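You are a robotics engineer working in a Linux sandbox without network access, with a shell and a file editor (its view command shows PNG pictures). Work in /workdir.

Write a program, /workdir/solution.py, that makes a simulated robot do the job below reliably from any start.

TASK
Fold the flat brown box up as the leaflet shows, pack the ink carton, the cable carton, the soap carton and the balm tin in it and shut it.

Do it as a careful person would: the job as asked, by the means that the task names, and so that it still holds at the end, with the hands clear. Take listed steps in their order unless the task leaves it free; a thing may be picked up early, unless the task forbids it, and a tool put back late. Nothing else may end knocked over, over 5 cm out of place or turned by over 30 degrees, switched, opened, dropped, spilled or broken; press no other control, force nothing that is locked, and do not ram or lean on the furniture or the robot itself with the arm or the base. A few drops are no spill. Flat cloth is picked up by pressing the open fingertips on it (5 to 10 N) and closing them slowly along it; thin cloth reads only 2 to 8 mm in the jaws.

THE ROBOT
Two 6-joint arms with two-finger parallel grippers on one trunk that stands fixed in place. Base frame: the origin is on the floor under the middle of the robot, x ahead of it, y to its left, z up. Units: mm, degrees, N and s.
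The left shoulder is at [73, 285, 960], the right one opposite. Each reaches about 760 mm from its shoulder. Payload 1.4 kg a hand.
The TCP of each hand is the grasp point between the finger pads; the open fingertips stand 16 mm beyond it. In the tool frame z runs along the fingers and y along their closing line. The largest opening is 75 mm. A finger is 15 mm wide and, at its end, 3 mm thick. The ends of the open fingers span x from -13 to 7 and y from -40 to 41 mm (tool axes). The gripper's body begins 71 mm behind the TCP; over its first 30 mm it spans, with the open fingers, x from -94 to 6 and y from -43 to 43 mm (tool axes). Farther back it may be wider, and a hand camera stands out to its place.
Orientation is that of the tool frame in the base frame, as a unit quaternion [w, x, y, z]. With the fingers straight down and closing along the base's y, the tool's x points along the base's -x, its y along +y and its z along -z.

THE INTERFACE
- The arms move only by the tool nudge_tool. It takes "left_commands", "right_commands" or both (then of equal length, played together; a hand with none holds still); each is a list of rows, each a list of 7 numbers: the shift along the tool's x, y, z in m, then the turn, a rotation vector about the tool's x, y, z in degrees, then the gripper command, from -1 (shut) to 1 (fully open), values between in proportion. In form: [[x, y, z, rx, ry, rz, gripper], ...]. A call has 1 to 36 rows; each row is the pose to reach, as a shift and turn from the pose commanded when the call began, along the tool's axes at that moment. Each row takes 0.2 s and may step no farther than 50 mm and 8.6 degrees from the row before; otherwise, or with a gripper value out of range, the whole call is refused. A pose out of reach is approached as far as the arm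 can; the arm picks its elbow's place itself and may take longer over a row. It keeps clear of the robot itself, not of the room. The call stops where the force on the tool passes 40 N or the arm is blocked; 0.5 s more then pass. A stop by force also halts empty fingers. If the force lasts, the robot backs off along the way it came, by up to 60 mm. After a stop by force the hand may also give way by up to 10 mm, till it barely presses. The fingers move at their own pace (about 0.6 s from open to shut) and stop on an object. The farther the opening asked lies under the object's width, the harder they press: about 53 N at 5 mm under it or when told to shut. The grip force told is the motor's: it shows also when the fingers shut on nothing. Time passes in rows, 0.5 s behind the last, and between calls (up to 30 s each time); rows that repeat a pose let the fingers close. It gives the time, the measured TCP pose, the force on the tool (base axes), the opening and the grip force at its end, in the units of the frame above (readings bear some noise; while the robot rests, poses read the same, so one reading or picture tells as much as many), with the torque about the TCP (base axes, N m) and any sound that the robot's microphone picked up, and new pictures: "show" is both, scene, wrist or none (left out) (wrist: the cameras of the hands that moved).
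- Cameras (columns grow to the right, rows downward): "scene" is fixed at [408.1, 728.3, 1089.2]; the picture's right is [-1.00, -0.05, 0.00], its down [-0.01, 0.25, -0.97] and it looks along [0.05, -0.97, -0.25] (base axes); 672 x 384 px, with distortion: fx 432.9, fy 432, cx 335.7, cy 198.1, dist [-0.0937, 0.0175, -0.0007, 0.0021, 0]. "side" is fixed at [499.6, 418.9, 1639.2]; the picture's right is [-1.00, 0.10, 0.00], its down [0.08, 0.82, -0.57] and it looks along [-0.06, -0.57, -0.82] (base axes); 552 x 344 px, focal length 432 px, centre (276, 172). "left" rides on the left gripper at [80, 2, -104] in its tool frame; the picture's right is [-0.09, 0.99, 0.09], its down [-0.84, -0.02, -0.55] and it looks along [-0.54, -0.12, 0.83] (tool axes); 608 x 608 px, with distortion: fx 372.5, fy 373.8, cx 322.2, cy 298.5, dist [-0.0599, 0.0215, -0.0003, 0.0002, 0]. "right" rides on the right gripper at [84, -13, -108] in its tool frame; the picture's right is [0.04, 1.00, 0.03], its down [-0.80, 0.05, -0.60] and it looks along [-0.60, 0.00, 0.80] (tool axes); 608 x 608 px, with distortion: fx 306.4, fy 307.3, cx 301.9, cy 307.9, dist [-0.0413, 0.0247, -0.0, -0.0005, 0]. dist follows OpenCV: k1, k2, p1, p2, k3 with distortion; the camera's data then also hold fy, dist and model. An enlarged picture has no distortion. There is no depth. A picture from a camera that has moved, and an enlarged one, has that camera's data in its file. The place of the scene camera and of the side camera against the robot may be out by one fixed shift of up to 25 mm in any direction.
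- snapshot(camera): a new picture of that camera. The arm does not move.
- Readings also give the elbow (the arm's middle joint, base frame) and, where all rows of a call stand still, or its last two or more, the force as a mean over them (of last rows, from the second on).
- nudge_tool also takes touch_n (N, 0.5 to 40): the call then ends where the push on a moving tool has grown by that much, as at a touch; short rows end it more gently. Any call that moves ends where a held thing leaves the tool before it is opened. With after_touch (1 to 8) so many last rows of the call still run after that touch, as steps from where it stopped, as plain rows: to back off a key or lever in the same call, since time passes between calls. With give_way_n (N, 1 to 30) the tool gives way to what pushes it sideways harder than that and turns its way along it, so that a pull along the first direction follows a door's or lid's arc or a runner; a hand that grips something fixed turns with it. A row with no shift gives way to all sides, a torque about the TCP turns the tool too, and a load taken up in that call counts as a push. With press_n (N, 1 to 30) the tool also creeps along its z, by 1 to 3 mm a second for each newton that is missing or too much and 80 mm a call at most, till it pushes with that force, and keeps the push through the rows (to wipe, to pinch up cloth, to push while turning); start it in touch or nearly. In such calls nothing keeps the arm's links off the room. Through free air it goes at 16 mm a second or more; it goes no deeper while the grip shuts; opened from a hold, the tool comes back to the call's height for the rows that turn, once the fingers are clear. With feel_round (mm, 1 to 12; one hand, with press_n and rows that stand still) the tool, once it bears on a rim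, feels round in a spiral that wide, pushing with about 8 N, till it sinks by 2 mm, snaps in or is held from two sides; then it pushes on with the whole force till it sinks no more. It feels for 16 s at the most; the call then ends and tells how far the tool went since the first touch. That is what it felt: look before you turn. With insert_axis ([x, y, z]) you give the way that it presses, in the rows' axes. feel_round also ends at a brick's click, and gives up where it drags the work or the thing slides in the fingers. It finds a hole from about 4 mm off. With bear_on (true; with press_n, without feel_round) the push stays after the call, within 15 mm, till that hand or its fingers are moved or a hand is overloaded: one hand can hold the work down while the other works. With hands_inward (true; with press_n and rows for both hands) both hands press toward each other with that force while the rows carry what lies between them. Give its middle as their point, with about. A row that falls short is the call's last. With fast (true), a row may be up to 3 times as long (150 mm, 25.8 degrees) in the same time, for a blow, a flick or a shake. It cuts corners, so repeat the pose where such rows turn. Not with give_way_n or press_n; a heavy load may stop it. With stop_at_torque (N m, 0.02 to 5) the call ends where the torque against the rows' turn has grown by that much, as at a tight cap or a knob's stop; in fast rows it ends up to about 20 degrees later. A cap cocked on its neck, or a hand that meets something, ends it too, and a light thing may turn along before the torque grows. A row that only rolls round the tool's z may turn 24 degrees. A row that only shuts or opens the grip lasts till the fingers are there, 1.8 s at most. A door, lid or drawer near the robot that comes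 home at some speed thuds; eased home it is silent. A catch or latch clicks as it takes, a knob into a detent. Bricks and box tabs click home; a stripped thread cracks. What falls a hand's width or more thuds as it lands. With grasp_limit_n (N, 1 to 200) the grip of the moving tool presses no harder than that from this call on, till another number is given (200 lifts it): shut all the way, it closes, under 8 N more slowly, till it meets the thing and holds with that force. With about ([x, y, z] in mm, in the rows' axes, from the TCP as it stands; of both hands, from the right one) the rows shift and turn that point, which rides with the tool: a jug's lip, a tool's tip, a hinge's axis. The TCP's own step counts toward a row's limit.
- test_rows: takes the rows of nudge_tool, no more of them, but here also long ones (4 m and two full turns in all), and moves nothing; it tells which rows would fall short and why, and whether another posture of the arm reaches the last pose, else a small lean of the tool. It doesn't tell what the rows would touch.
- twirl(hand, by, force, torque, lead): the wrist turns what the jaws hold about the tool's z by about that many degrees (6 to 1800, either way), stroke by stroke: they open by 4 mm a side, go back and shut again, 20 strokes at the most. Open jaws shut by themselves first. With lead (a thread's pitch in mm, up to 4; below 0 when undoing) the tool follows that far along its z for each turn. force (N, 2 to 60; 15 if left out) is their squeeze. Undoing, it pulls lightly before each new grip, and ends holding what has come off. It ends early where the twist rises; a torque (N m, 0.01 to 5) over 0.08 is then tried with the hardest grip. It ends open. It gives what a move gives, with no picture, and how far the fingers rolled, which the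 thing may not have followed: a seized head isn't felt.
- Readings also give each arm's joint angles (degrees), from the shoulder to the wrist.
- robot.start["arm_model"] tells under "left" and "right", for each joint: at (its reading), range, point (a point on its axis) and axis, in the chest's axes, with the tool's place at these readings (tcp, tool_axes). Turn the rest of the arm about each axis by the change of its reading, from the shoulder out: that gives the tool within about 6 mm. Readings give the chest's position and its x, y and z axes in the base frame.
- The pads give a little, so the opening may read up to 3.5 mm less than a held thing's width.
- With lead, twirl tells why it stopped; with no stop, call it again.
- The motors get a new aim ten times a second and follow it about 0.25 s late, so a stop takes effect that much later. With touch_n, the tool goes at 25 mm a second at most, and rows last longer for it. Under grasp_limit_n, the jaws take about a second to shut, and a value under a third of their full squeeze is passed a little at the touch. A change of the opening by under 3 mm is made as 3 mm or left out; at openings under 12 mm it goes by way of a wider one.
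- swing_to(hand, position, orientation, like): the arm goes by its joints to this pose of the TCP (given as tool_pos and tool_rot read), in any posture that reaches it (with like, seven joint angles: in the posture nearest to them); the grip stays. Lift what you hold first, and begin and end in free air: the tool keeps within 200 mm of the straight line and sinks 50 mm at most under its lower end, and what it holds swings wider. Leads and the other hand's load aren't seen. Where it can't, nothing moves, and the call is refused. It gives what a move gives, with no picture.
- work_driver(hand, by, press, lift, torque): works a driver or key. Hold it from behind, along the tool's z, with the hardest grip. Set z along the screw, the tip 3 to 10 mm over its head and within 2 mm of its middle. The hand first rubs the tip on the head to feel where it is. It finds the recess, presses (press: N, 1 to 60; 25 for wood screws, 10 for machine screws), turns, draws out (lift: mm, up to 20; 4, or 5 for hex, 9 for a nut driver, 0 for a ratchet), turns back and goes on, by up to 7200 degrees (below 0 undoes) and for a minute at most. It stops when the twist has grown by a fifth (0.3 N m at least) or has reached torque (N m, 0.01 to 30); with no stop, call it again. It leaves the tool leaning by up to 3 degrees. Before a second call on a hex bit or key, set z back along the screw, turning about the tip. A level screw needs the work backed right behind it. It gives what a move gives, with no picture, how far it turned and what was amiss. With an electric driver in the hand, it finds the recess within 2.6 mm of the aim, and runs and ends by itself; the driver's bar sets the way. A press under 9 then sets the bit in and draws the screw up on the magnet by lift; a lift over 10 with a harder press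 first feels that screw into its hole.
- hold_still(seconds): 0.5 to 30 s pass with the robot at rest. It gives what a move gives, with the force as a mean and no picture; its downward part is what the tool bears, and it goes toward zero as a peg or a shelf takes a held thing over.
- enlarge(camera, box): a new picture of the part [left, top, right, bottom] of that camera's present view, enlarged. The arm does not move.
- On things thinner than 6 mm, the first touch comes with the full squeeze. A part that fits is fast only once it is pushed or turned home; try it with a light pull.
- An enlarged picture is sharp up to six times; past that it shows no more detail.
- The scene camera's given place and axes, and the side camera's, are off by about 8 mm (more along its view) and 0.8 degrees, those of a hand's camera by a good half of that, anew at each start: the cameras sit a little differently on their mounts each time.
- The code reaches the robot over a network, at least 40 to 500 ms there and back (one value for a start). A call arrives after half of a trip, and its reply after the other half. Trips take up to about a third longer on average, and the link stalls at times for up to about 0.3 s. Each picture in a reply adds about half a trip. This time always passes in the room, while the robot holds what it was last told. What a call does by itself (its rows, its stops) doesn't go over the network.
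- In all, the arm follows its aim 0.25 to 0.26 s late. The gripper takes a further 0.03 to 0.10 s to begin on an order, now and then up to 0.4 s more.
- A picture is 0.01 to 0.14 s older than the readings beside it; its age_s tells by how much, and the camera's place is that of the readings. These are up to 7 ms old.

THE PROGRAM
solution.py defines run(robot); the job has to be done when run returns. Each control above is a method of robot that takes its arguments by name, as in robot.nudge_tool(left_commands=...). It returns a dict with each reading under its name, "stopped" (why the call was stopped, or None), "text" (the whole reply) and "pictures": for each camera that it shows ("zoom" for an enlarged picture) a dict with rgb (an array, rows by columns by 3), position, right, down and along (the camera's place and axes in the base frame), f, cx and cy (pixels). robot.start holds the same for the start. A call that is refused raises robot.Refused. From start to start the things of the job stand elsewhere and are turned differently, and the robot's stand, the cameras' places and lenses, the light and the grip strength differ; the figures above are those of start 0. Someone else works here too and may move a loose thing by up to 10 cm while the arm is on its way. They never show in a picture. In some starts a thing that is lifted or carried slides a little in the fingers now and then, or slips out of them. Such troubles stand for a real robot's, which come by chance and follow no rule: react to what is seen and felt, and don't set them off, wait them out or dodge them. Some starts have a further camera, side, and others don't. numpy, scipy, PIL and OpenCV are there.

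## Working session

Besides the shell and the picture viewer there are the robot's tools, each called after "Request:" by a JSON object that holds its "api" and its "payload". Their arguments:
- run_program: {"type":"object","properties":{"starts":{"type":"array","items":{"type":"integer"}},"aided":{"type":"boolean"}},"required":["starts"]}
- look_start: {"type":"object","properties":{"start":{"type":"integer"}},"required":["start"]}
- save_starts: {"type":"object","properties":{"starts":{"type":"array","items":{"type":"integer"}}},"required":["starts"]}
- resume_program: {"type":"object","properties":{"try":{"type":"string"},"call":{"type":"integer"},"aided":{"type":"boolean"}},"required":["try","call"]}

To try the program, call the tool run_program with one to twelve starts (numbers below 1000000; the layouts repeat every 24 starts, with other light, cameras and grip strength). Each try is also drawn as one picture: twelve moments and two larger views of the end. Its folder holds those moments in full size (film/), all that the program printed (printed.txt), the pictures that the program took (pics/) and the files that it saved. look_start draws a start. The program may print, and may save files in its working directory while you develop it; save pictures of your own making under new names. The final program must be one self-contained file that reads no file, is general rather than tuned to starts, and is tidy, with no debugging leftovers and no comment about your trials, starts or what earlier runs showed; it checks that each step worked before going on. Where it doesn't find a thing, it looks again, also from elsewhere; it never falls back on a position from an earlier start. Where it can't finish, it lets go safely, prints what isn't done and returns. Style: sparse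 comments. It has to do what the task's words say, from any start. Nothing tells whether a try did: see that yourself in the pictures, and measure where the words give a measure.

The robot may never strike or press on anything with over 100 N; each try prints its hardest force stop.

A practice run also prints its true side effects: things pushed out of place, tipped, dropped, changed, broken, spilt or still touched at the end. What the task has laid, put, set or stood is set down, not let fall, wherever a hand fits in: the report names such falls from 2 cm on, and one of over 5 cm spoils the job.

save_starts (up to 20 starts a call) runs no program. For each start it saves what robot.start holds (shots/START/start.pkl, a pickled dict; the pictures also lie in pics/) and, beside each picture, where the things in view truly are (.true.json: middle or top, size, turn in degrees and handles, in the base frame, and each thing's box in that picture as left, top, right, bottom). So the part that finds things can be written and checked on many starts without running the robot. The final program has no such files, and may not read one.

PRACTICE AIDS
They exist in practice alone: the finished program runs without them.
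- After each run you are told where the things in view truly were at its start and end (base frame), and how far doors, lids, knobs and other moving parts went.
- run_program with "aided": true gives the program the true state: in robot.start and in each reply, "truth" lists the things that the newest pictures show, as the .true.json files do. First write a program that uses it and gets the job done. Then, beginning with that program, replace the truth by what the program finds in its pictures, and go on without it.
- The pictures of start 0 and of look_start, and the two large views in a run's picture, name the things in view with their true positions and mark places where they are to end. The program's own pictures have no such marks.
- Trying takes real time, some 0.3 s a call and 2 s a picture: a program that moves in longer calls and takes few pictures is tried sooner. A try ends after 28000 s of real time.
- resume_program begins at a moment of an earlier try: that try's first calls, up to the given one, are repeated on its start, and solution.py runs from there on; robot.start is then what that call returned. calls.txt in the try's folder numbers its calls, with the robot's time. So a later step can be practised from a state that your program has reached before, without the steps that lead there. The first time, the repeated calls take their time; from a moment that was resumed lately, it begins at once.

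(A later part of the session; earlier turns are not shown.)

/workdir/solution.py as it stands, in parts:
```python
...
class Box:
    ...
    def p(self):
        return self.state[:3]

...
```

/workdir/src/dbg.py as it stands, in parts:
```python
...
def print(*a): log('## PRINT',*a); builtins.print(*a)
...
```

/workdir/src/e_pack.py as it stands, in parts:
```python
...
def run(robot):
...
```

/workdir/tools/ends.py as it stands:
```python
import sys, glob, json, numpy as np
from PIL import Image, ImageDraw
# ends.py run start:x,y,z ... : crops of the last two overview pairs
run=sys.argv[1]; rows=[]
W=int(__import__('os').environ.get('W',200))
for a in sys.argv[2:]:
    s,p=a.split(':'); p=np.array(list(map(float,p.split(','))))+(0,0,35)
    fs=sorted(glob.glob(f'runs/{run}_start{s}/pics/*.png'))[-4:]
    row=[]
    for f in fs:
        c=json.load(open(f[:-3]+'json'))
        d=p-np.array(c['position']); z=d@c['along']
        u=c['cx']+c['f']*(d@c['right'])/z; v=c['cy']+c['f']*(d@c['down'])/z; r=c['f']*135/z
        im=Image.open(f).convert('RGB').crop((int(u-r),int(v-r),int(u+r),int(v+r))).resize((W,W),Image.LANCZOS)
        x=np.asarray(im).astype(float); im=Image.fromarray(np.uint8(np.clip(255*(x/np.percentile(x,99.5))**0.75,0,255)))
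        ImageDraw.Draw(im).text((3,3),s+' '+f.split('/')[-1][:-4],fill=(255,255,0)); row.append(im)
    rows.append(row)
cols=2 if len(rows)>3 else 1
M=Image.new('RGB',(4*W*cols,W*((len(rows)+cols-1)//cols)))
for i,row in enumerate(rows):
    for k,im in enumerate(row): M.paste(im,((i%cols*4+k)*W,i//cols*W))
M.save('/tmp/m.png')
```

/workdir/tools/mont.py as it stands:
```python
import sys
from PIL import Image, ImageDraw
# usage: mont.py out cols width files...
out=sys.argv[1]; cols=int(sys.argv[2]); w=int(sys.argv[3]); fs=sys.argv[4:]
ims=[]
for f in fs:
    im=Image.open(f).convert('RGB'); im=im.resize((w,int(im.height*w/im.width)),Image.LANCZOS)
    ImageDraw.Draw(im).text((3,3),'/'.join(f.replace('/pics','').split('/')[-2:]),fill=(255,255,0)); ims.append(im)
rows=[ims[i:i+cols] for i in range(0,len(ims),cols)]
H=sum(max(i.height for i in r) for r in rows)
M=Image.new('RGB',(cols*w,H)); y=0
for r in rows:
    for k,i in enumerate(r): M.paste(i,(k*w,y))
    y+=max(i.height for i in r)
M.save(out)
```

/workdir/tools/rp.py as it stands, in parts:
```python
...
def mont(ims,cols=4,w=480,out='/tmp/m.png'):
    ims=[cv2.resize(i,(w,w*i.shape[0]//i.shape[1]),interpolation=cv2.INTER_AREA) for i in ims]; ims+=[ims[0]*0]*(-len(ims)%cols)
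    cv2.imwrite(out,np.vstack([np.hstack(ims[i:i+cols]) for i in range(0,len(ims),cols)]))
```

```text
truly, parts that move: flat brown box left side turns from 90 (shut) to 0 (open) degrees: -0 at the start, -0 to 158.8 on the way, 89.5 at the end; flat brown box left front ear turns from 90 (shut) to 0 (open) degrees: -0 at the start, -71.4 to 153.2 on the way, 89.6 at the end; flat brown box left back ear turns from 90 (shut) to 0 (open) degrees: 0 at the start, -71.4 to 149.5 on the way, 89.4 at the end; flat brown box front wall turns from 90 (shut) to 0 (open) degrees: -0 at the start, -0 to 90.5 on the way, 89.4 at the end; flat brown box left lid wing turns from 90 (shut) to 0 (open) degrees: -0 at the start, -0 to 166.6 on the way, 99.6 at the end; flat brown box back wall turns from 90 (shut) to 0 (open) degrees: -0 at the start, -0.9 to 90.5 on the way, 87.6 at the end; flat brown box wall top turns from 90 (shut) to 0 (open) degrees: 0 at the start, 0 to 97.7 on the way, 87.9 at the end; flat brown box inner wall turns from 90 (shut) to 0 (open) degrees: 0 at the start, 0 to 106.8 on the way, 91.3 at the end

start 100: the program ran to its end; ended at 1078 s after 408 calls; force stops 0; side effects: none; picture: runs/081_start100/film.png
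truly, at the start (base frame, mm): flat brown box middle [400.0, -104.0, 739.0], turned -119.0 degrees; ink carton middle [253.0, 73.0, 746.0], turned -98.0 degrees; flat brown box inside top [401.0, -105.0, 740.0], turned -119.0 degrees; cable carton middle [379.0, 120.0, 746.0], turned -172.0 degrees; soap carton middle [372.0, -306.0, 746.0], turned -115.0 degrees; balm tin middle [516.0, -313.0, 749.0], turned 123.0 degrees; flat brown box right side middle [341.0, -210.0, 739.0], turned to -0.0 degrees (shut 90.0, open 0.0); flat brown box right back ear middle [421.0, -254.0, 739.0], turned to 0.0 degrees (shut 90.0, open 0.0); flat brown box right front ear middle [260.0, -166.0, 739.0], turned to -0.0 degrees (shut 90.0, open 0.0); flat brown box right lid wing middle [505.0, -288.0, 739.0], turned to -0.0 degrees (shut 90.0, open 0.0); flat brown box back wall middle [480.0, -148.0, 739.0], turned to 0.0 degrees (shut 90.0, open 0.0); flat brown box front wall middle [319.0, -59.0, 739.0], turned to 0.0 degrees (shut 90.0, open 0.0); flat brown box wall top middle [295.0, -46.0, 739.0], turned to 0.0 degrees (shut 90.0, open 0.0); flat brown box inner wall middle [270.0, -32.0, 739.0], turned to 0.0 degrees (shut 90.0, open 0.0); flat brown box lid middle [556.0, -190.0, 739.0], turned to -0.0 degrees (shut 90.0, open 0.0); wheel tyre middle [610.0, 601.0, 749.0], turned -82.0 degrees
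truly, at the end (base frame, mm): flat brown box middle [360.0, -5.0, 739.0], turned -87.0 degrees; ink carton middle [365.0, -38.0, 749.0], turned -90.0 degrees; flat brown box inside top [362.0, -5.0, 740.0], turned -87.0 degrees; cable carton middle [362.0, 38.0, 749.0], turned -88.0 degrees; soap carton middle [369.0, -44.0, 767.0], turned -89.0 degrees; balm tin middle [370.0, 33.0, 767.0], turned 91.0 degrees; flat brown box right side middle [365.0, -102.0, 764.0], turned to 89.6 degrees (shut 90.0, open 0.0); flat brown box right lid wing middle [369.0, -96.0, 768.0], turned to 90.9 degrees (shut 90.0, open 0.0); flat brown box right front ear middle [300.0, -76.0, 764.0], turned to 89.6 degrees (shut 90.0, open 0.0); flat brown box left side middle [355.0, 92.0, 764.0], turned to 89.6 degrees (shut 90.0, open 0.0); flat brown box left lid wing middle [360.0, 84.0, 769.0], turned to 98.4 degrees (shut 90.0, open 0.0); flat brown box left front ear middle [293.0, 59.0, 764.0], turned to 89.6 degrees (shut 90.0, open 0.0); flat brown box right back ear middle [427.0, -70.0, 764.0], turned to 89.4 degrees (shut 90.0, open 0.0); flat brown box left back ear middle [420.0, 67.0, 764.0], turned to 89.4 degrees (shut 90.0, open 0.0); flat brown box wall top middle [296.0, -8.0, 789.0], turned to 88.4 degrees (shut 90.0, open 0.0); flat brown box front wall middle [293.0, -8.0, 764.0], turned to 89.4 degrees (shut 90.0, open 0.0)
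truly, parts that move: flat brown box right side turns from 90 (shut) to 0 (open) degrees: -0 at the start, -0 to 158.6 on the way, 89.6 at the end; flat brown box right back ear turns from 90 (shut) to 0 (open) degrees: 0 at the start, -70.6 to 149.9 on the way, 89.4 at the end; flat brown box right front ear turns from 90 (shut) to 0 (open) degrees: -0 at the start, -70.7 to 151 on the way, 89.6 at the end; flat brown box right lid wing turns from 90 (shut) to 0 (open) degrees: -0 at the start, -0 to 172 on the way, 90.9 at the end; flat brown box back wall turns from 90 (shut) to 0 (open) degrees: 0 at the start, -0.9 to 90.5 on the way, 87.6 at the end; flat brown box front wall turns from 90 (shut) to 0 (open) degrees: 0 at the start, 0 to 90.5 on the way, 89.4 at the end; flat brown box wall top turns from 90 (shut) to 0 (open) degrees: 0 at the start, 0 to 96.9 on the way, 88.4 at the end; flat brown box inner wall turns from 90 (shut) to 0 (open) degrees: 0 at the start, 0 to 111.3 on the way, 90.8 at the end

start 101: the program ran to its end; ended at 925 s after 399 calls; force stops 0; side effects: none; picture: runs/081_start101/film.png
truly, at the start (base frame, mm): flat brown box middle [379.0, -51.0, 746.0], turned -128.0 degrees; ink carton middle [263.0, 143.0, 753.0], turned 43.0 degrees; flat brown box inside top [381.0, -52.0, 747.0], turned -128.0 degrees; cable carton middle [367.0, 119.0, 756.0], turned 63.0 degrees; soap carton middle [306.0, -299.0, 753.0], turned -161.0 degrees; balm tin middle [418.0, -337.0, 753.0], turned -82.0 degrees; flat brown box right back ear middle [378.0, -203.0, 746.0], turned to 0.0 degrees (shut 90.0, open 0.0); flat brown box right side middle [305.0, -147.0, 746.0], turned to 0.0 degrees (shut 90.0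, open 0.0); flat brown box right lid wing middle [455.0, -249.0, 746.0], turned to 0.0 degrees (shut 90.0, open 0.0); flat brown box inner wall middle [262.0, 40.0, 746.0], turned to -0.0 degrees (shut 90.0, open 0.0); flat brown box wall top middle [284.0, 23.0, 746.0], turned to -0.0 degrees (shut 90.0, open 0.0); flat brown box front wall middle [307.0, 5.0, 746.0], turned to -0.0 degrees (shut 90.0, open 0.0); flat brown box right front ear middle [232.0, -91.0, 746.0], turned to -0.0 degrees (shut 90.0, open 0.0); flat brown box left front ear middle [380.0, 102.0, 746.0], turned to -0.0 degrees (shut 90.0, open 0.0); flat brown box back wall middle [452.0, -107.0, 746.0], turned to -0.0 degrees (shut 90.0, open 0.0); flat brown box lid middle [521.0, -159.0, 746.0], turned to -0.0 degrees (shut 90.0, open 0.0)
truly, at the end (base frame, mm): flat brown box middle [374.0, -2.0, 746.0], turned -89.0 degrees; ink carton middle [384.0, -35.0, 756.0], turned 90.0 degrees; flat brown box inside top [376.0, -2.0, 747.0], turned -89.0 degrees; cable carton middle [379.0, 40.0, 756.0], turned 91.0 degrees; soap carton middle [382.0, -41.0, 774.0], turned -90.0 degrees; balm tin middle [386.0, 35.0, 774.0], turned -75.0 degrees; flat brown box right side middle [375.0, -99.0, 771.0], turned to 89.4 degrees (shut 90.0, open 0.0); flat brown box right lid wing middle [380.0, -94.0, 776.0], turned to 90.8 degrees (shut 90.0, open 0.0); flat brown box left side middle [373.0, 95.0, 771.0], turned to 89.4 degrees (shut 90.0, open 0.0); flat brown box right front ear middle [312.0, -70.0, 771.0], turned to 89.6 degrees (shut 90.0, open 0.0); flat brown box left lid wing middle [378.0, 88.0, 776.0], turned to 97.7 degrees (shut 90.0, open 0.0); flat brown box left front ear middle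 [310.0, 65.0, 771.0], turned to 89.6 degrees (shut 90.0, open 0.0); flat brown box right back ear middle [439.0, -70.0, 771.0], turned to 89.4 degrees (shut 90.0, open 0.0); flat brown box left back ear middle [437.0, 68.0, 771.0], turned to 89.5 degrees (shut 90.0, open 0.0); flat brown box wall top middle [311.0, -3.0, 796.0], turned to 88.5 degrees (shut 90.0, open 0.0); hub cover middle [588.0, 264.0, 757.0], turned 77.0 degrees
truly, parts that move: flat brown box right back ear turns from 90 (shut) to 0 (open) degrees: 0 at the start, -70.7 to 150.6 on the way, 89.4 at the end; flat brown box right side turns from 90 (shut) to 0 (open) degrees: 0 at the start, 0 to 158.6 on the way, 89.4 at the end; flat brown box right lid wing turns from 90 (shut) to 0 (open) degrees: 0 at the start, 0 to 172 on the way, 90.8 at the end; flat brown box inner wall turns from 90 (shut) to 0 (open) degrees: -0 at the start, -0 to 108.8 on the way, 90.7 at the end; flat brown box wall top turns from 90 (shut) to 0 (open) degrees: -0 at the start, -0 to 97.4 on the way, 88.5 at the end; flat brown box front wall turns from 90 (shut) to 0 (open) degrees: -0 at the start, -0 to 90.5 on the way, 89.4 at the end; flat brown box right front ear turns from 90 (shut) to 0 (open) degrees: -0 at the start, -70.8 to 149.6 on the way, 89.6 at the end; flat brown box left front ear turns from 90 (shut) to 0 (open) degrees: -0 at the start, -68.9 to 149.4 on the way, 89.6 at the end

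start 102: the program ran to its end; ended at 1004 s after 398 calls; force stops 0; side effects: none; picture: runs/081_start102/film.png
truly, at the start (base frame, mm): flat brown box middle [452.0, 73.0, 733.0], turned -99.0 degrees; ink carton middle [366.0, 351.0, 740.0], turned -75.0 degrees; flat brown box inside top [454.0, 73.0, 734.0], turned -99.0 degrees; cable carton middle [500.0, 330.0, 740.0], turned -91.0 degrees; soap carton middle [640.0, -132.0, 740.0], turned -160.0 degrees; balm tin middle [346.0, -127.0, 740.0], turned -175.0 degrees; flat brown box right front ear middle [342.0, -32.0, 733.0], turned to -0.0 degrees (shut 90.0, open 0.0); flat brown box right side middle [433.0, -47.0, 733.0], turned to 0.0 degrees (shut 90.0, open 0.0); flat brown box front wall middle [362.0, 88.0, 733.0], turned to -0.0 degrees (shut 90.0, open 0.0); flat brown box wall top middle [334.0, 92.0, 733.0], turned to -0.0 degrees (shut 90.0, open 0.0); flat brown box inner wall middle [306.0, 97.0, 733.0], turned to -0.0 degrees (shut 90.0, open 0.0); flat brown box right back ear middle [523.0, -61.0, 733.0], turned to 0.0 degrees (shut 90.0, open 0.0); flat brown box back wall middle [543.0, 58.0, 733.0], turned to -0.0 degrees (shut 90.0, open 0.0); flat brown box left front ear middle [380.0, 208.0, 733.0], turned to -0.0 degrees (shut 90.0, open 0.0); flat brown box right lid wing middle [613.0, -65.0, 733.0], turned to 0.0 degrees (shut 90.0, open 0.0); flat brown box left side middle [472.0, 193.0, 733.0], turned to 0.0 degrees (shut 90.0, open 0.0)
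truly, at the end (base frame, mm): flat brown box middle [375.0, 22.0, 733.0], turned -90.0 degrees; ink carton middle [382.0, 61.0, 743.0], turned -92.0 degrees; flat brown box inside top [377.0, 22.0, 734.0], turned -90.0 degrees; cable carton middle [382.0, -13.0, 743.0], turned -89.0 degrees; soap carton middle [382.0, 62.0, 762.0], turned -91.0 degrees; balm tin middle [385.0, -18.0, 761.0], turned 134.0 degrees; flat brown box left side middle [375.0, 119.0, 758.0], turned to 89.6 degrees (shut 90.0, open 0.0); flat brown box left lid wing middle [380.0, 111.0, 762.0], turned to 99.0 degrees (shut 90.0, open 0.0); flat brown box left front ear middle [312.0, 90.0, 758.0], turned to 89.6 degrees (shut 90.0, open 0.0); hub cover middle [512.0, 441.0, 744.0], turned 106.0 degrees; flat brown box right side middle [375.0, -75.0, 758.0], turned to 89.5 degrees (shut 90.0, open 0.0); flat brown box right lid wing middle [379.0, -70.0, 762.0], turned to 90.6 degrees (shut 90.0, open 0.0); flat brown box right front ear middle [312.0, -45.0, 758.0], turned to 89.6 degrees (shut 90.0, open 0.0); flat brown box left back ear middle [439.0, 91.0, 758.0], turned to 89.5 degrees (shut 90.0, open 0.0); flat brown box wall top middle [312.0, 22.0, 783.0], turned to 89.4 degrees (shut 90.0, open 0.0); flat brown box front wall middle [308.0, 22.0, 758.0], turned to 89.4 degrees (shut 90.0, open 0.0)
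truly, parts that move: flat brown box right front ear turns from 90 (shut) to 0 (open) degrees: -0 at the start, -69.7 to 149.3 on the way, 89.6 at the end; flat brown box right side turns from 90 (shut) to 0 (open) degrees: 0 at the start, 0 to 158.3 on the way, 89.5 at the end; flat brown box front wall turns from 90 (shut) to 0 (open) degrees: -0 at the start, -0 to 90.5 on the way, 89.4 at the end; flat brown box wall top turns from 90 (shut) to 0 (open) degrees: -0 at the start, -0 to 98.1 on the way, 89.4 at the end; flat brown box inner wall turns from 90 (shut) to 0 (open) degrees: -0 at the start, -0 to 108.4 on the way, 89.8 at the end; flat brown box right back ear turns from 90 (shut) to 0 (open) degrees: 0 at the start, -69.7 to 150.4 on the way, 89.5 at the end; flat brown box back wall turns from 90 (shut) to 0 (open) degrees: -0 at the start, -0.9 to 90.5 on the way, 88.1 at the end; flat brown box left front ear turns from 90 (shut) to 0 (open) degrees: -0 at the start, -72.8 to 145 on the way, 89.6 at the end

start 104: the program ran to its end; ended at 909 s after 390 calls; force stops 0; side effects: none; picture: runs/081_start104/film.png
truly, at the start (base frame, mm): flat brown box middle [296.0, -70.0, 738.0], turned -101.0 degrees; ink carton middle [489.0, -312.0, 745.0], turned -154.0 degrees; flat brown box inside top [297.0, -71.0, 739.0], turned -101.0 degrees; cable carton middle [318.0, 167.0, 745.0], turned -77.0 degrees; soap carton middle [297.0, -298.0, 745.0], turned -115.0 degrees; balm tin middle [441.0, 138.0, 746.0], turned 108.0 degrees; flat brown box left side middle [319.0, 49.0, 738.0], turned to -0.0 degrees (shut 90.0, open 0.0); flat brown box left front ear middle [228.0, 67.0, 738.0], turned to -0.0 degrees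 (shut 90.0, open 0.0); flat brown box left back ear middle [408.0, 31.0, 738.0], turned to -0.0 degrees (shut 90.0, open 0.0); flat brown box front wall middle [205.0, -53.0, 738.0], turned to -0.1 degrees (shut 90.0, open 0.0); flat brown box back wall middle [386.0, -88.0, 738.0], turned to -0.1 degrees (shut 90.0, open 0.0); flat brown box right side middle [272.0, -190.0, 738.0], turned to -0.0 degrees (shut 90.0, open 0.0); flat brown box right back ear middle [362.0, -207.0, 738.0], turned to -0.0 degrees (shut 90.0, open 0.0); flat brown box left lid wing middle [494.0, 4.0, 738.0], turned to 0.0 degrees (shut 90.0, open 0.0); flat brown box wall top middle [178.0, -47.0, 738.0], turned to 0.0 degrees (shut 90.0, open 0.0); flat brown box inner wall middle [150.0, -42.0, 738.0], turned to 0.0 degrees (shut 90.0, open 0.0)
truly, at the end (base frame, mm): flat brown box middle [375.0, -1.0, 738.0], turned -88.0 degrees; ink carton middle [384.0, -39.0, 748.0], turned -88.0 degrees; flat brown box inside top [376.0, -1.0, 739.0], turned -88.0 degrees; cable carton middle [382.0, 39.0, 748.0], turned -88.0 degrees; soap carton middle [386.0, -38.0, 765.0], turned -89.0 degrees; balm tin middle [385.0, 38.0, 766.0], turned 121.0 degrees; flat brown box right side middle [378.0, -97.0, 763.0], turned to 89.6 degrees (shut 90.0, open 0.0); flat brown box right lid wing middle [383.0, -92.0, 767.0], turned to 91.9 degrees (shut 90.0, open 0.0); flat brown box left side middle [371.0, 96.0, 763.0], turned to 89.6 degrees (shut 90.0, open 0.0); flat brown box right front ear middle [314.0, -71.0, 763.0], turned to 89.6 degrees (shut 90.0, open 0.0); flat brown box left lid wing middle [376.0, 88.0, 767.0], turned to 98.8 degrees (shut 90.0, open 0.0); flat brown box left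 front ear middle [309.0, 64.0, 763.0], turned to 89.6 degrees (shut 90.0, open 0.0); flat brown box right back ear middle [441.0, -67.0, 763.0], turned to 89.4 degrees (shut 90.0, open 0.0); flat brown box left back ear middle [435.0, 70.0, 763.0], turned to 89.4 degrees (shut 90.0, open 0.0); flat brown box wall top middle [311.0, -3.0, 788.0], turned to 88.0 degrees (shut 90.0, open 0.0); hub cover middle [579.0, 275.0, 748.0], turned 51.0 degrees
truly, parts that move: flat brown box left side turns from 90 (shut) to 0 (open) degrees: -0 at the start, -0 to 157.9 on the way, 89.6 at the end; flat brown box left front ear turns from 90 (shut) to 0 (open) degrees: -0 at the start, -68.6 to 151.9 on the way, 89.6 at the end; flat brown box left back ear turns from 90 (shut) to 0 (open) degrees: -0 at the start, -68.5 to 151.2 on the way, 89.4 at the end; flat brown box front wall turns from 90 (shut) to 0 (open) degrees: -0.1 at the start, -0.1 to 90.6 on the way, 89.4 at the end; flat brown box back wall turns from 90 (shut) to 0 (open) degrees: -0.1 at the start, -0.9 to 90.5 on the way, 87.6 at the end; flat brown box right side turns from 90 (shut) to 0 (open) degrees: -0 at the start, -0 to 158.9 on the way, 89.6 at the end; flat brown box right back ear turns from 90 (shut) to 0 (open) degrees: -0 at the start, -71.8 to 150.8 on the way, 89.4 at the end; flat brown box left lid wing turns from 90 (shut) to 0 (open) degrees: 0 at the start, 0 to 164.5 on the way, 98.8 at the end

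start 106: the program ran to its end; ended at 990 s after 401 calls; force stops 0; side effects: none; picture: runs/081_start106/film.png
truly, at the start (base frame, mm): flat brown box middle [459.0, 74.0, 741.0], turned -117.0 degrees; ink carton middle [656.0, 254.0, 749.0], turned -121.0 degrees; flat brown box inside top [460.0, 74.0, 743.0], turned -117.0 degrees; cable carton middle [348.0, 398.0, 748.0], turned 151.0 degrees; soap carton middle [620.0, -167.0, 751.0], turned 19.0 degrees; balm tin middle [339.0, -127.0, 749.0], turned 2.0 degrees; flat brown box inner wall middle [327.0, 141.0, 741.0], turned to 0.0 degrees (shut 90.0, open 0.0); flat brown box wall top middle [352.0, 129.0, 741.0], turned to 0.0 degrees (shut 90.0, open 0.0); flat brown box left front ear middle [431.0, 225.0, 741.0], turned to 0.0 degrees (shut 90.0, open 0.0); flat brown box front wall middle [377.0, 116.0, 741.0], turned to 0.0 degrees (shut 90.0, open 0.0); flat brown box right front ear middle [321.0, 8.0, 741.0], turned to -0.0 degrees (shut 90.0, open 0.0); flat brown box left side middle [514.0, 183.0, 741.0], turned to -0.0 degrees (shut 90.0, open 0.0); flat brown box right side middle [404.0, -34.0, 741.0], turned to -0.0 degrees (shut 90.0, open 0.0); flat brown box right back ear middle [485.0, -75.0, 741.0], turned to 0.0 degrees (shut 90.0, open 0.0); flat brown box left back ear middle [595.0, 141.0, 741.0], turned to 0.0 degrees (shut 90.0, open 0.0); flat brown box back wall middle [541.0, 33.0, 741.0], turned to 0.0 degrees (shut 90.0, open 0.0)
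truly, at the end (base frame, mm): flat brown box middle [365.0, 22.0, 741.0], turned -89.0 degrees; ink carton middle [372.0, -12.0, 752.0], turned -93.0 degrees; cable carton middle [369.0, 62.0, 751.0], turned 91.0 degrees; soap carton middle [374.0, -13.0, 771.0], turned 91.0 degrees; flat brown box left side middle [364.0, 119.0, 767.0], turned to 89.4 degrees (shut 90.0, open 0.0); flat brown box left lid wing middle [368.0, 112.0, 771.0], turned to 97.7 degrees (shut 90.0, open 0.0); flat brown box left front ear middle [301.0, 89.0, 767.0], turned to 89.6 degrees (shut 90.0, open 0.0); flat brown box right side middle [366.0, -75.0, 767.0], turned to 89.4 degrees (shut 90.0, open 0.0); flat brown box right lid wing middle [370.0, -70.0, 771.0], turned to 91.2 degrees (shut 90.0, open 0.0); flat brown box right front ear middle [303.0, -46.0, 767.0], turned to 89.6 degrees (shut 90.0, open 0.0); flat brown box left back ear middle [428.0, 91.0, 767.0], turned to 89.5 degrees (shut 90.0, open 0.0); flat brown box wall top middle [302.0, 21.0, 791.0], turned to 89.5 degrees (shut 90.0, open 0.0); flat brown box front wall middle [298.0, 21.0, 767.0], turned to 89.4 degrees (shut 90.0, open 0.0); flat brown box inner wall middle [305.0, 21.0, 767.0], turned to 89.7 degrees (shut 90.0, open 0.0); flat brown box lid flap middle [309.0, 21.0, 767.0], turned to 86.9 degrees (shut 90.0, open 0.0); flat brown box lid middle [371.0, 22.0, 790.0], turned to 93.0 degrees (shut 90.0, open 0.0)
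truly, parts that move: flat brown box inner wall turns from 90 (shut) to 0 (open) degrees: 0 at the start, 0 to 108.2 on the way, 89.7 at the end; flat brown box wall top turns from 90 (shut) to 0 (open) degrees: 0 at the start, 0 to 98.2 on the way, 89.5 at the end; flat brown box left front ear turns from 90 (shut) to 0 (open) degrees: 0 at the start, -67.4 to 150.7 on the way, 89.6 at the end; flat brown box front wall turns from 90 (shut) to 0 (open) degrees: 0 at the start, 0 to 90.5 on the way, 89.4 at the end; flat brown box right front ear turns from 90 (shut) to 0 (open) degrees: -0 at the start, -70.2 to 147.8 on the way, 89.6 at the end; flat brown box left side turns from 90 (shut) to 0 (open) degrees: -0 at the start, -0 to 157.6 on the way, 89.4 at the end; flat brown box right side turns from 90 (shut) to 0 (open) degrees: -0 at the start, -0 to 158.4 on the way, 89.4 at the end; flat brown box right back ear turns from 90 (shut) to 0 (open) degrees: 0 at the start, -70.1 to 144.8 on the way, 89.5 at the end

start 107: the program ran to its end; ended at 929 s after 375 calls; force stops 0; side effects: none; picture: runs/081_start107/film.png
truly, at the start (base frame, mm): flat brown box middle [447.0, -52.0, 746.0], turned -109.0 degrees; ink carton middle [650.0, 166.0, 753.0], turned -5.0 degrees; flat brown box inside top [449.0, -52.0, 747.0], turned -109.0 degrees; cable carton middle [443.0, -250.0, 753.0], turned 72.0 degrees; soap carton middle [575.0, -287.0, 753.0], turned 77.0 degrees; balm tin middle [412.0, 201.0, 754.0], turned -92.0 degrees; flat brown box left front ear middle [401.0, 94.0, 746.0], turned to -0.0 degrees (shut 90.0, open 0.0); flat brown box inner wall middle [308.0, -3.0, 746.0], turned to 0.0 degrees (shut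 90.0, open 0.0); flat brown box wall top middle [334.0, -12.0, 746.0], turned to 0.0 degrees (shut 90.0, open 0.0); flat brown box front wall middle [361.0, -21.0, 746.0], turned to -0.1 degrees (shut 90.0, open 0.0); flat brown box right front ear middle [320.0, -136.0, 746.0], turned to -0.0 degrees (shut 90.0, open 0.0); flat brown box left side middle [488.0, 63.0, 746.0], turned to -0.0 degrees (shut 90.0, open 0.0); flat brown box right side middle [407.0, -167.0, 746.0], turned to -0.0 degrees (shut 90.0, open 0.0); flat brown box right back ear middle [493.0, -197.0, 746.0], turned to -0.0 degrees (shut 90.0, open 0.0); flat brown box left back ear middle [574.0, 32.0, 746.0], turned to -0.0 degrees (shut 90.0, open 0.0); flat brown box back wall middle [534.0, -82.0, 746.0], turned to -0.1 degrees (shut 90.0, open 0.0)
truly, at the end (base frame, mm): flat brown box middle [373.0, -1.0, 746.0], turned -89.0 degrees; ink carton middle [379.0, 42.0, 756.0], turned 91.0 degrees; flat brown box inside top [374.0, -1.0, 747.0], turned -89.0 degrees; cable carton middle [381.0, -39.0, 756.0], turned 90.0 degrees; soap carton middle [382.0, 37.0, 773.0], turned 89.0 degrees; balm tin middle [385.0, -34.0, 775.0], turned -76.0 degrees; flat brown box right side middle [374.0, -97.0, 771.0], turned to 89.4 degrees (shut 90.0, open 0.0); flat brown box right lid wing middle [378.0, -93.0, 776.0], turned to 89.7 degrees (shut 90.0, open 0.0); flat brown box left side middle [372.0, 96.0, 771.0], turned to 89.4 degrees (shut 90.0, open 0.0); flat brown box left lid wing middle [376.0, 89.0, 776.0], turned to 97.1 degrees (shut 90.0, open 0.0); flat brown box right front ear middle [310.0, -69.0, 771.0], turned to 89.6 degrees (shut 90.0, open 0.0); flat brown box left front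 ear middle [308.0, 66.0, 771.0], turned to 89.6 degrees (shut 90.0, open 0.0); flat brown box right back ear middle [437.0, -69.0, 771.0], turned to 89.4 degrees (shut 90.0, open 0.0); flat brown box left back ear middle [435.0, 69.0, 771.0], turned to 89.5 degrees (shut 90.0, open 0.0); flat brown box wall top middle [309.0, -1.0, 796.0], turned to 88.0 degrees (shut 90.0, open 0.0); flat brown box front wall middle [306.0, -1.0, 771.0], turned to 89.4 degrees (shut 90.0, open 0.0)
truly, parts that move: flat brown box left front ear turns from 90 (shut) to 0 (open) degrees: -0 at the start, -68.1 to 149.9 on the way, 89.6 at the end; flat brown box inner wall turns from 90 (shut) to 0 (open) degrees: 0 at the start, 0 to 109.7 on the way, 91.2 at the end; flat brown box wall top turns from 90 (shut) to 0 (open) degrees: 0 at the start, 0 to 98.2 on the way, 88 at the end; flat brown box front wall turns from 90 (shut) to 0 (open) degrees: -0.1 at the start, -0.1 to 90.6 on the way, 89.4 at the end; flat brown box right front ear turns from 90 (shut) to 0 (open) degrees: -0 at the start, -69.3 to 151.5 on the way, 89.6 at the end; flat brown box left side turns from 90 (shut) to 0 (open) degrees: -0 at the start, -0 to 157.9 on the way, 89.4 at the end; flat brown box right side turns from 90 (shut) to 0 (open) degrees: -0 at the start, -0 to 158.1 on the way, 89.4 at the end; flat brown box right back ear turns from 90 (shut) to 0 (open) degrees: -0 at the start, -69.2 to 151.8 on the way, 89.4 at the end

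start 109: the program ran to its end; ended at 1012 s after 373 calls; force stops 0; side effects: none; picture: runs/081_start109/film.png
truly, at the start (base frame, mm): flat brown box middle [456.0, -62.0, 745.0], turned -116.0 degrees; ink carton middle [322.0, 160.0, 752.0], turned 77.0 degrees; flat brown box inside top [458.0, -62.0, 746.0], turned -116.0 degrees; cable carton middle [583.0, 139.0, 752.0], turned -25.0 degrees; soap carton middle [495.0, -277.0, 753.0], turned -93.0 degrees; balm tin middle [405.0, -294.0, 752.0], turned -54.0 degrees; flat brown box right side middle [402.0, -171.0, 745.0], turned to 0.0 degrees (shut 90.0, open 0.0); flat brown box right front ear middle [319.0, -130.0, 745.0], turned to -0.0 degrees (shut 90.0, open 0.0); flat brown box right back ear middle [484.0, -211.0, 745.0], turned to 0.0 degrees (shut 90.0, open 0.0); flat brown box front wall middle [374.0, -21.0, 745.0], turned to -0.0 degrees (shut 90.0, open 0.0); flat brown box wall top middle [348.0, -9.0, 745.0], turned to -0.0 degrees (shut 90.0, open 0.0); flat brown box inner wall middle [323.0, 4.0, 745.0], turned to -0.0 degrees (shut 90.0, open 0.0); flat brown box right lid wing middle [570.0, -241.0, 745.0], turned to 0.0 degrees (shut 90.0, open 0.0); flat brown box back wall middle [538.0, -102.0, 745.0], turned to -0.0 degrees (shut 90.0, open 0.0); flat brown box lid middle [616.0, -140.0, 745.0], turned to -0.0 degrees (shut 90.0, open 0.0); hub cover middle [552.0, 266.0, 756.0], turned 132.0 degrees
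truly, at the end (base frame, mm): flat brown box middle [380.0, -4.0, 745.0], turned -86.0 degrees; ink carton middle [389.0, -41.0, 755.0], turned 94.0 degrees; flat brown box inside top [381.0, -4.0, 746.0], turned -86.0 degrees; cable carton middle [379.0, 37.0, 755.0], turned -87.0 degrees; soap carton middle [395.0, -45.0, 774.0], turned -85.0 degrees; balm tin middle [390.0, 29.0, 772.0], turned -52.0 degrees; flat brown box right side middle [387.0, -101.0, 770.0], turned to 89.3 degrees (shut 90.0, open 0.0); flat brown box right lid wing middle [390.0, -96.0, 775.0], turned to 89.8 degrees (shut 90.0, open 0.0); flat brown box left side middle [372.0, 92.0, 770.0], turned to 89.3 degrees (shut 90.0, open 0.0); flat brown box right front ear middle [322.0, -77.0, 770.0], turned to 89.6 degrees (shut 90.0, open 0.0); flat brown box left lid wing middle [376.0, 85.0, 775.0], turned to 98.7 degrees (shut 90.0, open 0.0); flat brown box left front ear middle [311.0, 58.0, 770.0], turned to 89.6 degrees (shut 90.0, open 0.0); hub cover middle [552.0, 266.0, 756.0], turned 132.0 degrees; flat brown box left back ear middle [438.0, 69.0, 770.0], turned to 89.6 degrees (shut 90.0, open 0.0); flat brown box wall top middle [316.0, -9.0, 795.0], turned to 87.3 degrees (shut 90.0, open 0.0); flat brown box right back ear middle [448.0, -68.0, 770.0], turned to 89.6 degrees (shut 90.0, open 0.0)
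truly, parts that move: flat brown box right side turns from 90 (shut) to 0 (open) degrees: 0 at the start, 0 to 157.9 on the way, 89.3 at the end; flat brown box right front ear turns from 90 (shut) to 0 (open) degrees: -0 at the start, -68.3 to 149.8 on the way, 89.6 at the end; flat brown box right back ear turns from 90 (shut) to 0 (open) degrees: 0 at the start, -68.3 to 152.5 on the way, 89.6 at the end; flat brown box front wall turns from 90 (shut) to 0 (open) degrees: -0 at the start, -0 to 90.6 on the way, 89.4 at the end; flat brown box wall top turns from 90 (shut) to 0 (open) degrees: -0 at the start, -0 to 98.2 on the way, 87.3 at the end; flat brown box inner wall turns from 90 (shut) to 0 (open) degrees: -0 at the start, -0 to 109.8 on the way, 91.9 at the end; flat brown box right lid wing turns from 90 (shut) to 0 (open) degrees: 0 at the start, 0 to 172 on the way, 89.8 at the end; flat brown box back wall turns from 90 (shut) to 0 (open) degrees: -0 at the start, -0.9 to 90.5 on the way, 89.4 at the end

start 110: the program ran to its end; ended at 1006 s after 375 calls; force stops 0; side effects: none; picture: runs/081_start110/film.png
truly, at the start (base frame, mm): flat brown box middle [374.0, 135.0, 735.0], turned -90.0 degrees; ink carton middle [638.0, 364.0, 742.0], turned -4.0 degrees; flat brown box inside top [376.0, 135.0, 737.0], turned -90.0 degrees; cable carton middle [405.0, 354.0, 742.0], turned 104.0 degrees; soap carton middle [527.0, -69.0, 744.0], turned -110.0 degrees; balm tin middle [405.0, -89.0, 743.0], turned -1.0 degrees; flat brown box left front ear middle [282.0, 256.0, 735.0], turned to -0.0 degrees (shut 90.0, open 0.0); flat brown box left side middle [374.0, 256.0, 735.0], turned to 0.0 degrees (shut 90.0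, open 0.0); flat brown box front wall middle [283.0, 135.0, 735.0], turned to -0.0 degrees (shut 90.0, open 0.0); flat brown box wall top middle [254.0, 135.0, 735.0], turned to -0.0 degrees (shut 90.0, open 0.0); flat brown box inner wall middle [226.0, 135.0, 735.0], turned to -0.0 degrees (shut 90.0, open 0.0); flat brown box left back ear middle [466.0, 256.0, 735.0], turned to 0.0 degrees (shut 90.0, open 0.0); flat brown box back wall middle [466.0, 135.0, 735.0], turned to -0.0 degrees (shut 90.0, open 0.0); flat brown box right front ear middle [282.0, 13.0, 735.0], turned to -0.0 degrees (shut 90.0, open 0.0); flat brown box left lid wing middle [556.0, 245.0, 735.0], turned to 0.0 degrees (shut 90.0, open 0.0); flat brown box right side middle [374.0, 13.0, 735.0], turned to 0.0 degrees (shut 90.0, open 0.0)
truly, at the end (base frame, mm): flat brown box middle [374.0, 22.0, 735.0], turned -88.0 degrees; ink carton middle [388.0, 59.0, 745.0], turned -86.0 degrees; flat brown box inside top [376.0, 22.0, 737.0], turned -88.0 degrees; cable carton middle [386.0, -13.0, 745.0], turned 93.0 degrees; soap carton middle [384.0, 64.0, 763.0], turned -89.0 degrees; balm tin middle [388.0, -13.0, 762.0], turned 24.0 degrees; flat brown box left side middle [370.0, 119.0, 761.0], turned to 89.4 degrees (shut 90.0, open 0.0); flat brown box left lid wing middle [374.0, 112.0, 769.0], turned to 98.1 degrees (shut 90.0, open 0.0); flat brown box left front ear middle [308.0, 87.0, 761.0], turned to 89.6 degrees (shut 90.0, open 0.0); hub cover middle [503.0, 448.0, 746.0], turned 146.0 degrees; flat brown box right side middle [378.0, -74.0, 761.0], turned to 89.4 degrees (shut 90.0, open 0.0); flat brown box right lid wing middle [381.0, -69.0, 769.0], turned to 90.5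 degrees (shut 90.0, open 0.0); flat brown box left back ear middle [435.0, 93.0, 761.0], turned to 89.4 degrees (shut 90.0, open 0.0); flat brown box right front ear middle [313.0, -48.0, 761.0], turned to 89.6 degrees (shut 90.0, open 0.0); flat brown box wall top middle [311.0, 20.0, 786.0], turned to 89.1 degrees (shut 90.0, open 0.0); flat brown box lid flap middle [319.0, 20.0, 768.0], turned to 88.4 degrees (shut 90.0, open 0.0)
truly, parts that move: flat brown box left front ear turns from 90 (shut) to 0 (open) degrees: -0 at the start, -71.1 to 149.3 on the way, 89.6 at the end; flat brown box left side turns from 90 (shut) to 0 (open) degrees: 0 at the start, 0 to 158.7 on the way, 89.4 at the end; flat brown box front wall turns from 90 (shut) to 0 (open) degrees: -0 at the start, -0 to 90.5 on the way, 89.4 at the end; flat brown box wall top turns from 90 (shut) to 0 (open) degrees: -0 at the start, -0 to 98.3 on the way, 89.1 at the end; flat brown box inner wall turns from 90 (shut) to 0 (open) degrees: -0 at the start, -0 to 110.1 on the way, 90.1 at the end; flat brown box left back ear turns from 90 (shut) to 0 (open) degrees: 0 at the start, -71.1 to 149 on the way, 89.4 at the end; flat brown box back wall turns from 90 (shut) to 0 (open) degrees: -0 at the start, -0.9 to 90.5 on the way, 87.4 at the end; flat brown box right front ear turns from 90 (shut) to 0 (open) degrees: -0 at the start, -71.4 to 148.6 on the way, 89.6 at the end

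start 45: the program ran to its end; ended at 978 s after 384 calls; force stops 0; side effects: none; picture: runs/081_start45/film.png
truly, at the start (base frame, mm): flat brown box middle [461.0, -126.0, 740.0], turned -84.0 degrees; ink carton middle [620.0, 80.0, 748.0], turned -127.0 degrees; flat brown box inside top [463.0, -126.0, 742.0], turned -84.0 degrees; cable carton middle [595.0, -312.0, 747.0], turned 75.0 degrees; soap carton middle [488.0, -294.0, 749.0], turned -68.0 degrees; balm tin middle [398.0, 117.0, 748.0], turned -6.0 degrees; flat brown box right front ear middle [381.0, -256.0, 740.0], turned to 0.0 degrees (shut 90.0, open 0.0); flat brown box right side middle [473.0, -248.0, 740.0], turned to -0.0 degrees (shut 90.0, open 0.0); wheel tyre middle [662.0, 516.0, 751.0], turned -52.0 degrees
truly, at the end (base frame, mm): flat brown box middle [378.0, -2.0, 740.0], turned -87.0 degrees; ink carton middle [384.0, 39.0, 751.0], turned -87.0 degrees; flat brown box inside top [380.0, -2.0, 742.0], turned -87.0 degrees; cable carton middle [392.0, -40.0, 750.0], turned 93.0 degrees; soap carton middle [388.0, 35.0, 768.0], turned -86.0 degrees; balm tin middle [393.0, -35.0, 767.0], turned 39.0 degrees; flat brown box right side middle [383.0, -99.0, 766.0], turned to 89.6 degrees (shut 90.0, open 0.0); flat brown box right lid wing middle [387.0, -93.0, 770.0], turned to 91.8 degrees (shut 90.0, open 0.0); flat brown box right front ear middle [318.0, -73.0, 766.0], turned to 89.6 degrees (shut 90.0, open 0.0); flat brown box left side middle [374.0, 94.0, 766.0], turned to 89.6 degrees (shut 90.0, open 0.0); flat brown box left lid wing middle [379.0, 88.0, 770.0], turned to 97.1 degrees (shut 90.0, open 0.0); flat brown box left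 front ear middle [312.0, 62.0, 766.0], turned to 89.6 degrees (shut 90.0, open 0.0); flat brown box right back ear middle [445.0, -68.0, 766.0], turned to 89.4 degrees (shut 90.0, open 0.0); flat brown box left back ear middle [438.0, 69.0, 766.0], turned to 89.4 degrees (shut 90.0, open 0.0); flat brown box wall top middle [315.0, -5.0, 791.0], turned to 88.9 degrees (shut 90.0, open 0.0); flat brown box front wall middle [311.0, -5.0, 766.0], turned to 89.4 degrees (shut 90.0, open 0.0)
truly, parts that move: flat brown box right front ear turns from 90 (shut) to 0 (open) degrees: 0 at the start, -71.2 to 147.9 on the way, 89.6 at the end; flat brown box right side turns from 90 (shut) to 0 (open) degrees: -0 at the start, -0 to 158.8 on the way, 89.6 at the end; flat brown box front wall turns from 90 (shut) to 0 (open) degrees: -0 at the start, -0 to 90.5 on the way, 89.4 at the end; flat brown box wall top turns from 90 (shut) to 0 (open) degrees: -0 at the start, -0 to 97.9 on the way, 88.9 at the end; flat brown box right back ear turns from 90 (shut) to 0 (open) degrees: 0 at the start, -71.2 to 149.6 on the way, 89.4 at the end; flat brown box inner wall turns from 90 (shut) to 0 (open) degrees: -0 at the start, -0 to 106.2 on the way, 90.3 at the end; flat brown box back wall turns from 90 (shut) to 0 (open) degrees: 0 at the start, -1.1 to 90.5 on the way, 87.6 at the end; flat brown box right lid wing turns from 90 (shut) to 0 (open) degrees: 0 at the start, 0 to 172 on the way, 91.8 at the end
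```

```bash
cd /workdir && cp solution.py old/solution_081.py; cat runs/081_start*/printed.txt | wc -c; W=190 python tools/ends.py 081 71:368,-2,748 96:368,-2,742 99:361,25,740 100:360,-5,739 101:374,-2,746 102:375,22,733 104:375,-1,738 106:365,22,741 107:373,-1,746 109:380,-4,745 110:374,22,735 45:378,-2,740; tail -22 runs/081_start110/calls.txt | tr '\n' ';'
```

```text
0
354 952.3 s nudge_tool;355 953.9 s nudge_tool;356 955.9 s nudge_tool;357 958.1 s nudge_tool;358 960.3 s nudge_tool;359 963.3 s nudge_tool;360 966.8 s nudge_tool;361 970.1 s nudge_tool;362 972.8 s nudge_tool;363 973.8 s nudge_tool;364 974.8 s nudge_tool;365 976.6 s nudge_tool;366 978.3 s nudge_tool;367 981.9 s nudge_tool;368 983.7 s nudge_tool;369 989.1 s nudge_tool;370 991.5 s nudge_tool;371 993.7 s nudge_tool;372 999.6 s nudge_tool;373 999.9 s snapshot;374 1000.3 s snapshot;375 1006.0 s nudge_tool;
```

View /tmp/m.png

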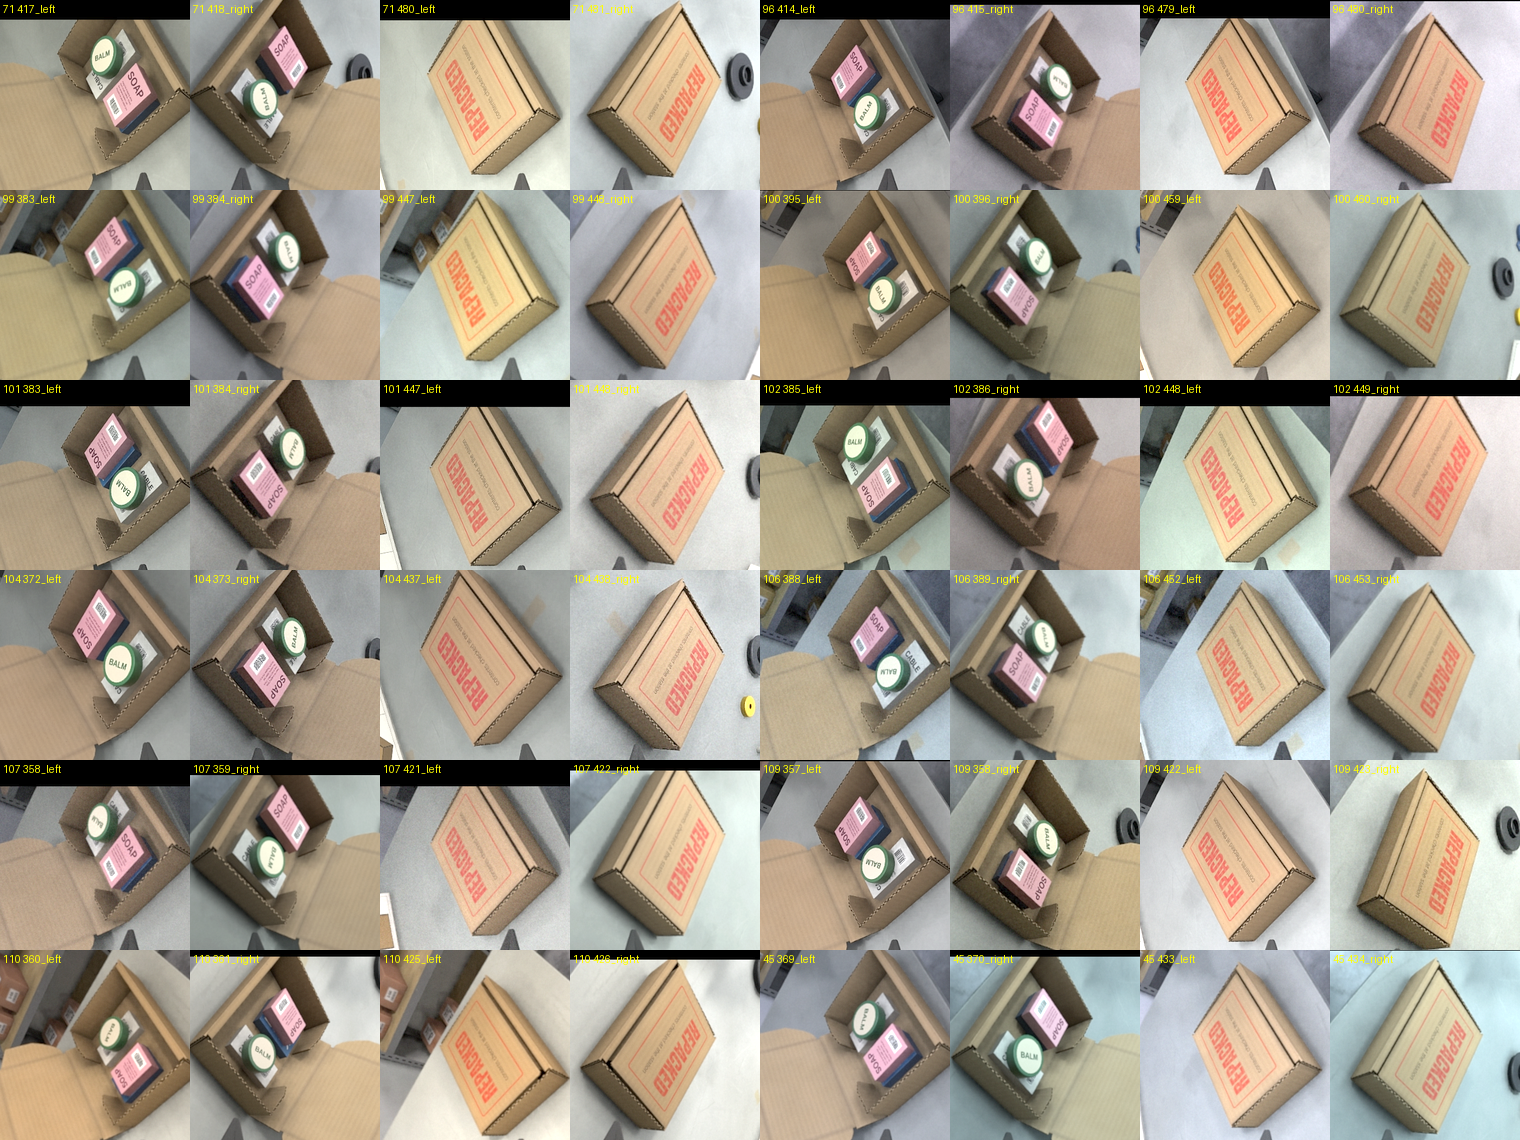

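```bash
cd /workdir && cmp solution.py runs/081_start110/solution.py && echo "same file as tried" && python -m py_compile solution.py && grep -c -i -E "truth|pickle|debug|open\(" solution.py; python - <<'E'
import re
for s in (71,96,99,100,101,102,104,106,107,109,110,45):
    L=[l.split() for l in open(f'runs/081_start{s}/calls.txt')]
    seq=''.join({'nudge_tool':'n','snapshot':'s','swing_to':'W'}[l[3]] for l in L)
    picks=[(L[m.start()][1].split('.')[0], m.group(1)) for m in re.finditer(r'(?<=n)sns([nW]+s+)',seq)]
    print(s,'swings',[l[1].split('.')[0] for l in L if l[3]=='swing_to'],'picks',len(picks),'odd',[p for p in picks if p[1]!='nnnnnns'], 'extra', [l for l in L if len(l)>4][:2])
E
```

```text
same file as tried
0
71 swings [] picks 7 odd [] extra []
96 swings ['697', '698'] picks 7 odd [] extra []
99 swings ['691', '692'] picks 7 odd [] extra []
100 swings ['667', '668', '845', '846'] picks 8 odd [('829', 'nnnnnWWnss')] extra []
101 swings ['580', '580'] picks 8 odd [('80', 'nnss'), ('634', 'nnss')] extra []
102 swings ['653', '654'] picks 7 odd [] extra []
104 swings ['562', '563'] picks 7 odd [('698', 'nnss')] extra []
106 swings ['619', '620'] picks 8 odd [('675', 'nnss')] extra []
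107 swings ['536', '537'] picks 5 odd [('620', 'nnss')] extra []
109 swings ['638', '639'] picks 6 odd [] extra []
110 swings ['632', '633'] picks 6 odd [] extra []
45 swings [] picks 7 odd [] extra []
```

```bash
cd /workdir && python - <<'E'
import glob,subprocess
fs=[]
for s,t,ks in ((100,829,(0,1,2,3,4,5,6,7,8,9)),(101,80,(0,1)),(101,634,(0,1)),(104,698,(0,1)),(106,675,(0,1)),(107,620,(0,1))):
    S=[float(l.split()[1]) for l in open(f'runs/081_start{s}/calls.txt') if 'snapshot' in l]
    P=sorted(glob.glob(f'runs/081_start{s}/pics/*.png'))[-len(S):]
    i=next(k for k,x in enumerate(S) if x>=t)
    fs+=[P[i+k] for k in ks]; print(s,[S[i+k] for k in ks])
subprocess.run(['python','tools/mont.py','/tmp/m.png','5','300',*fs])
E
```

```text
100 [829.4, 832.0, 849.7, 850.1, 852.7, 853.2, 857.4, 857.9, 865.8, 868.4]
101 [80.2, 82.2]
101 [634.0, 636.0]
104 [698.3, 700.3]
106 [675.1, 677.3]
107 [620.2, 622.3]
```

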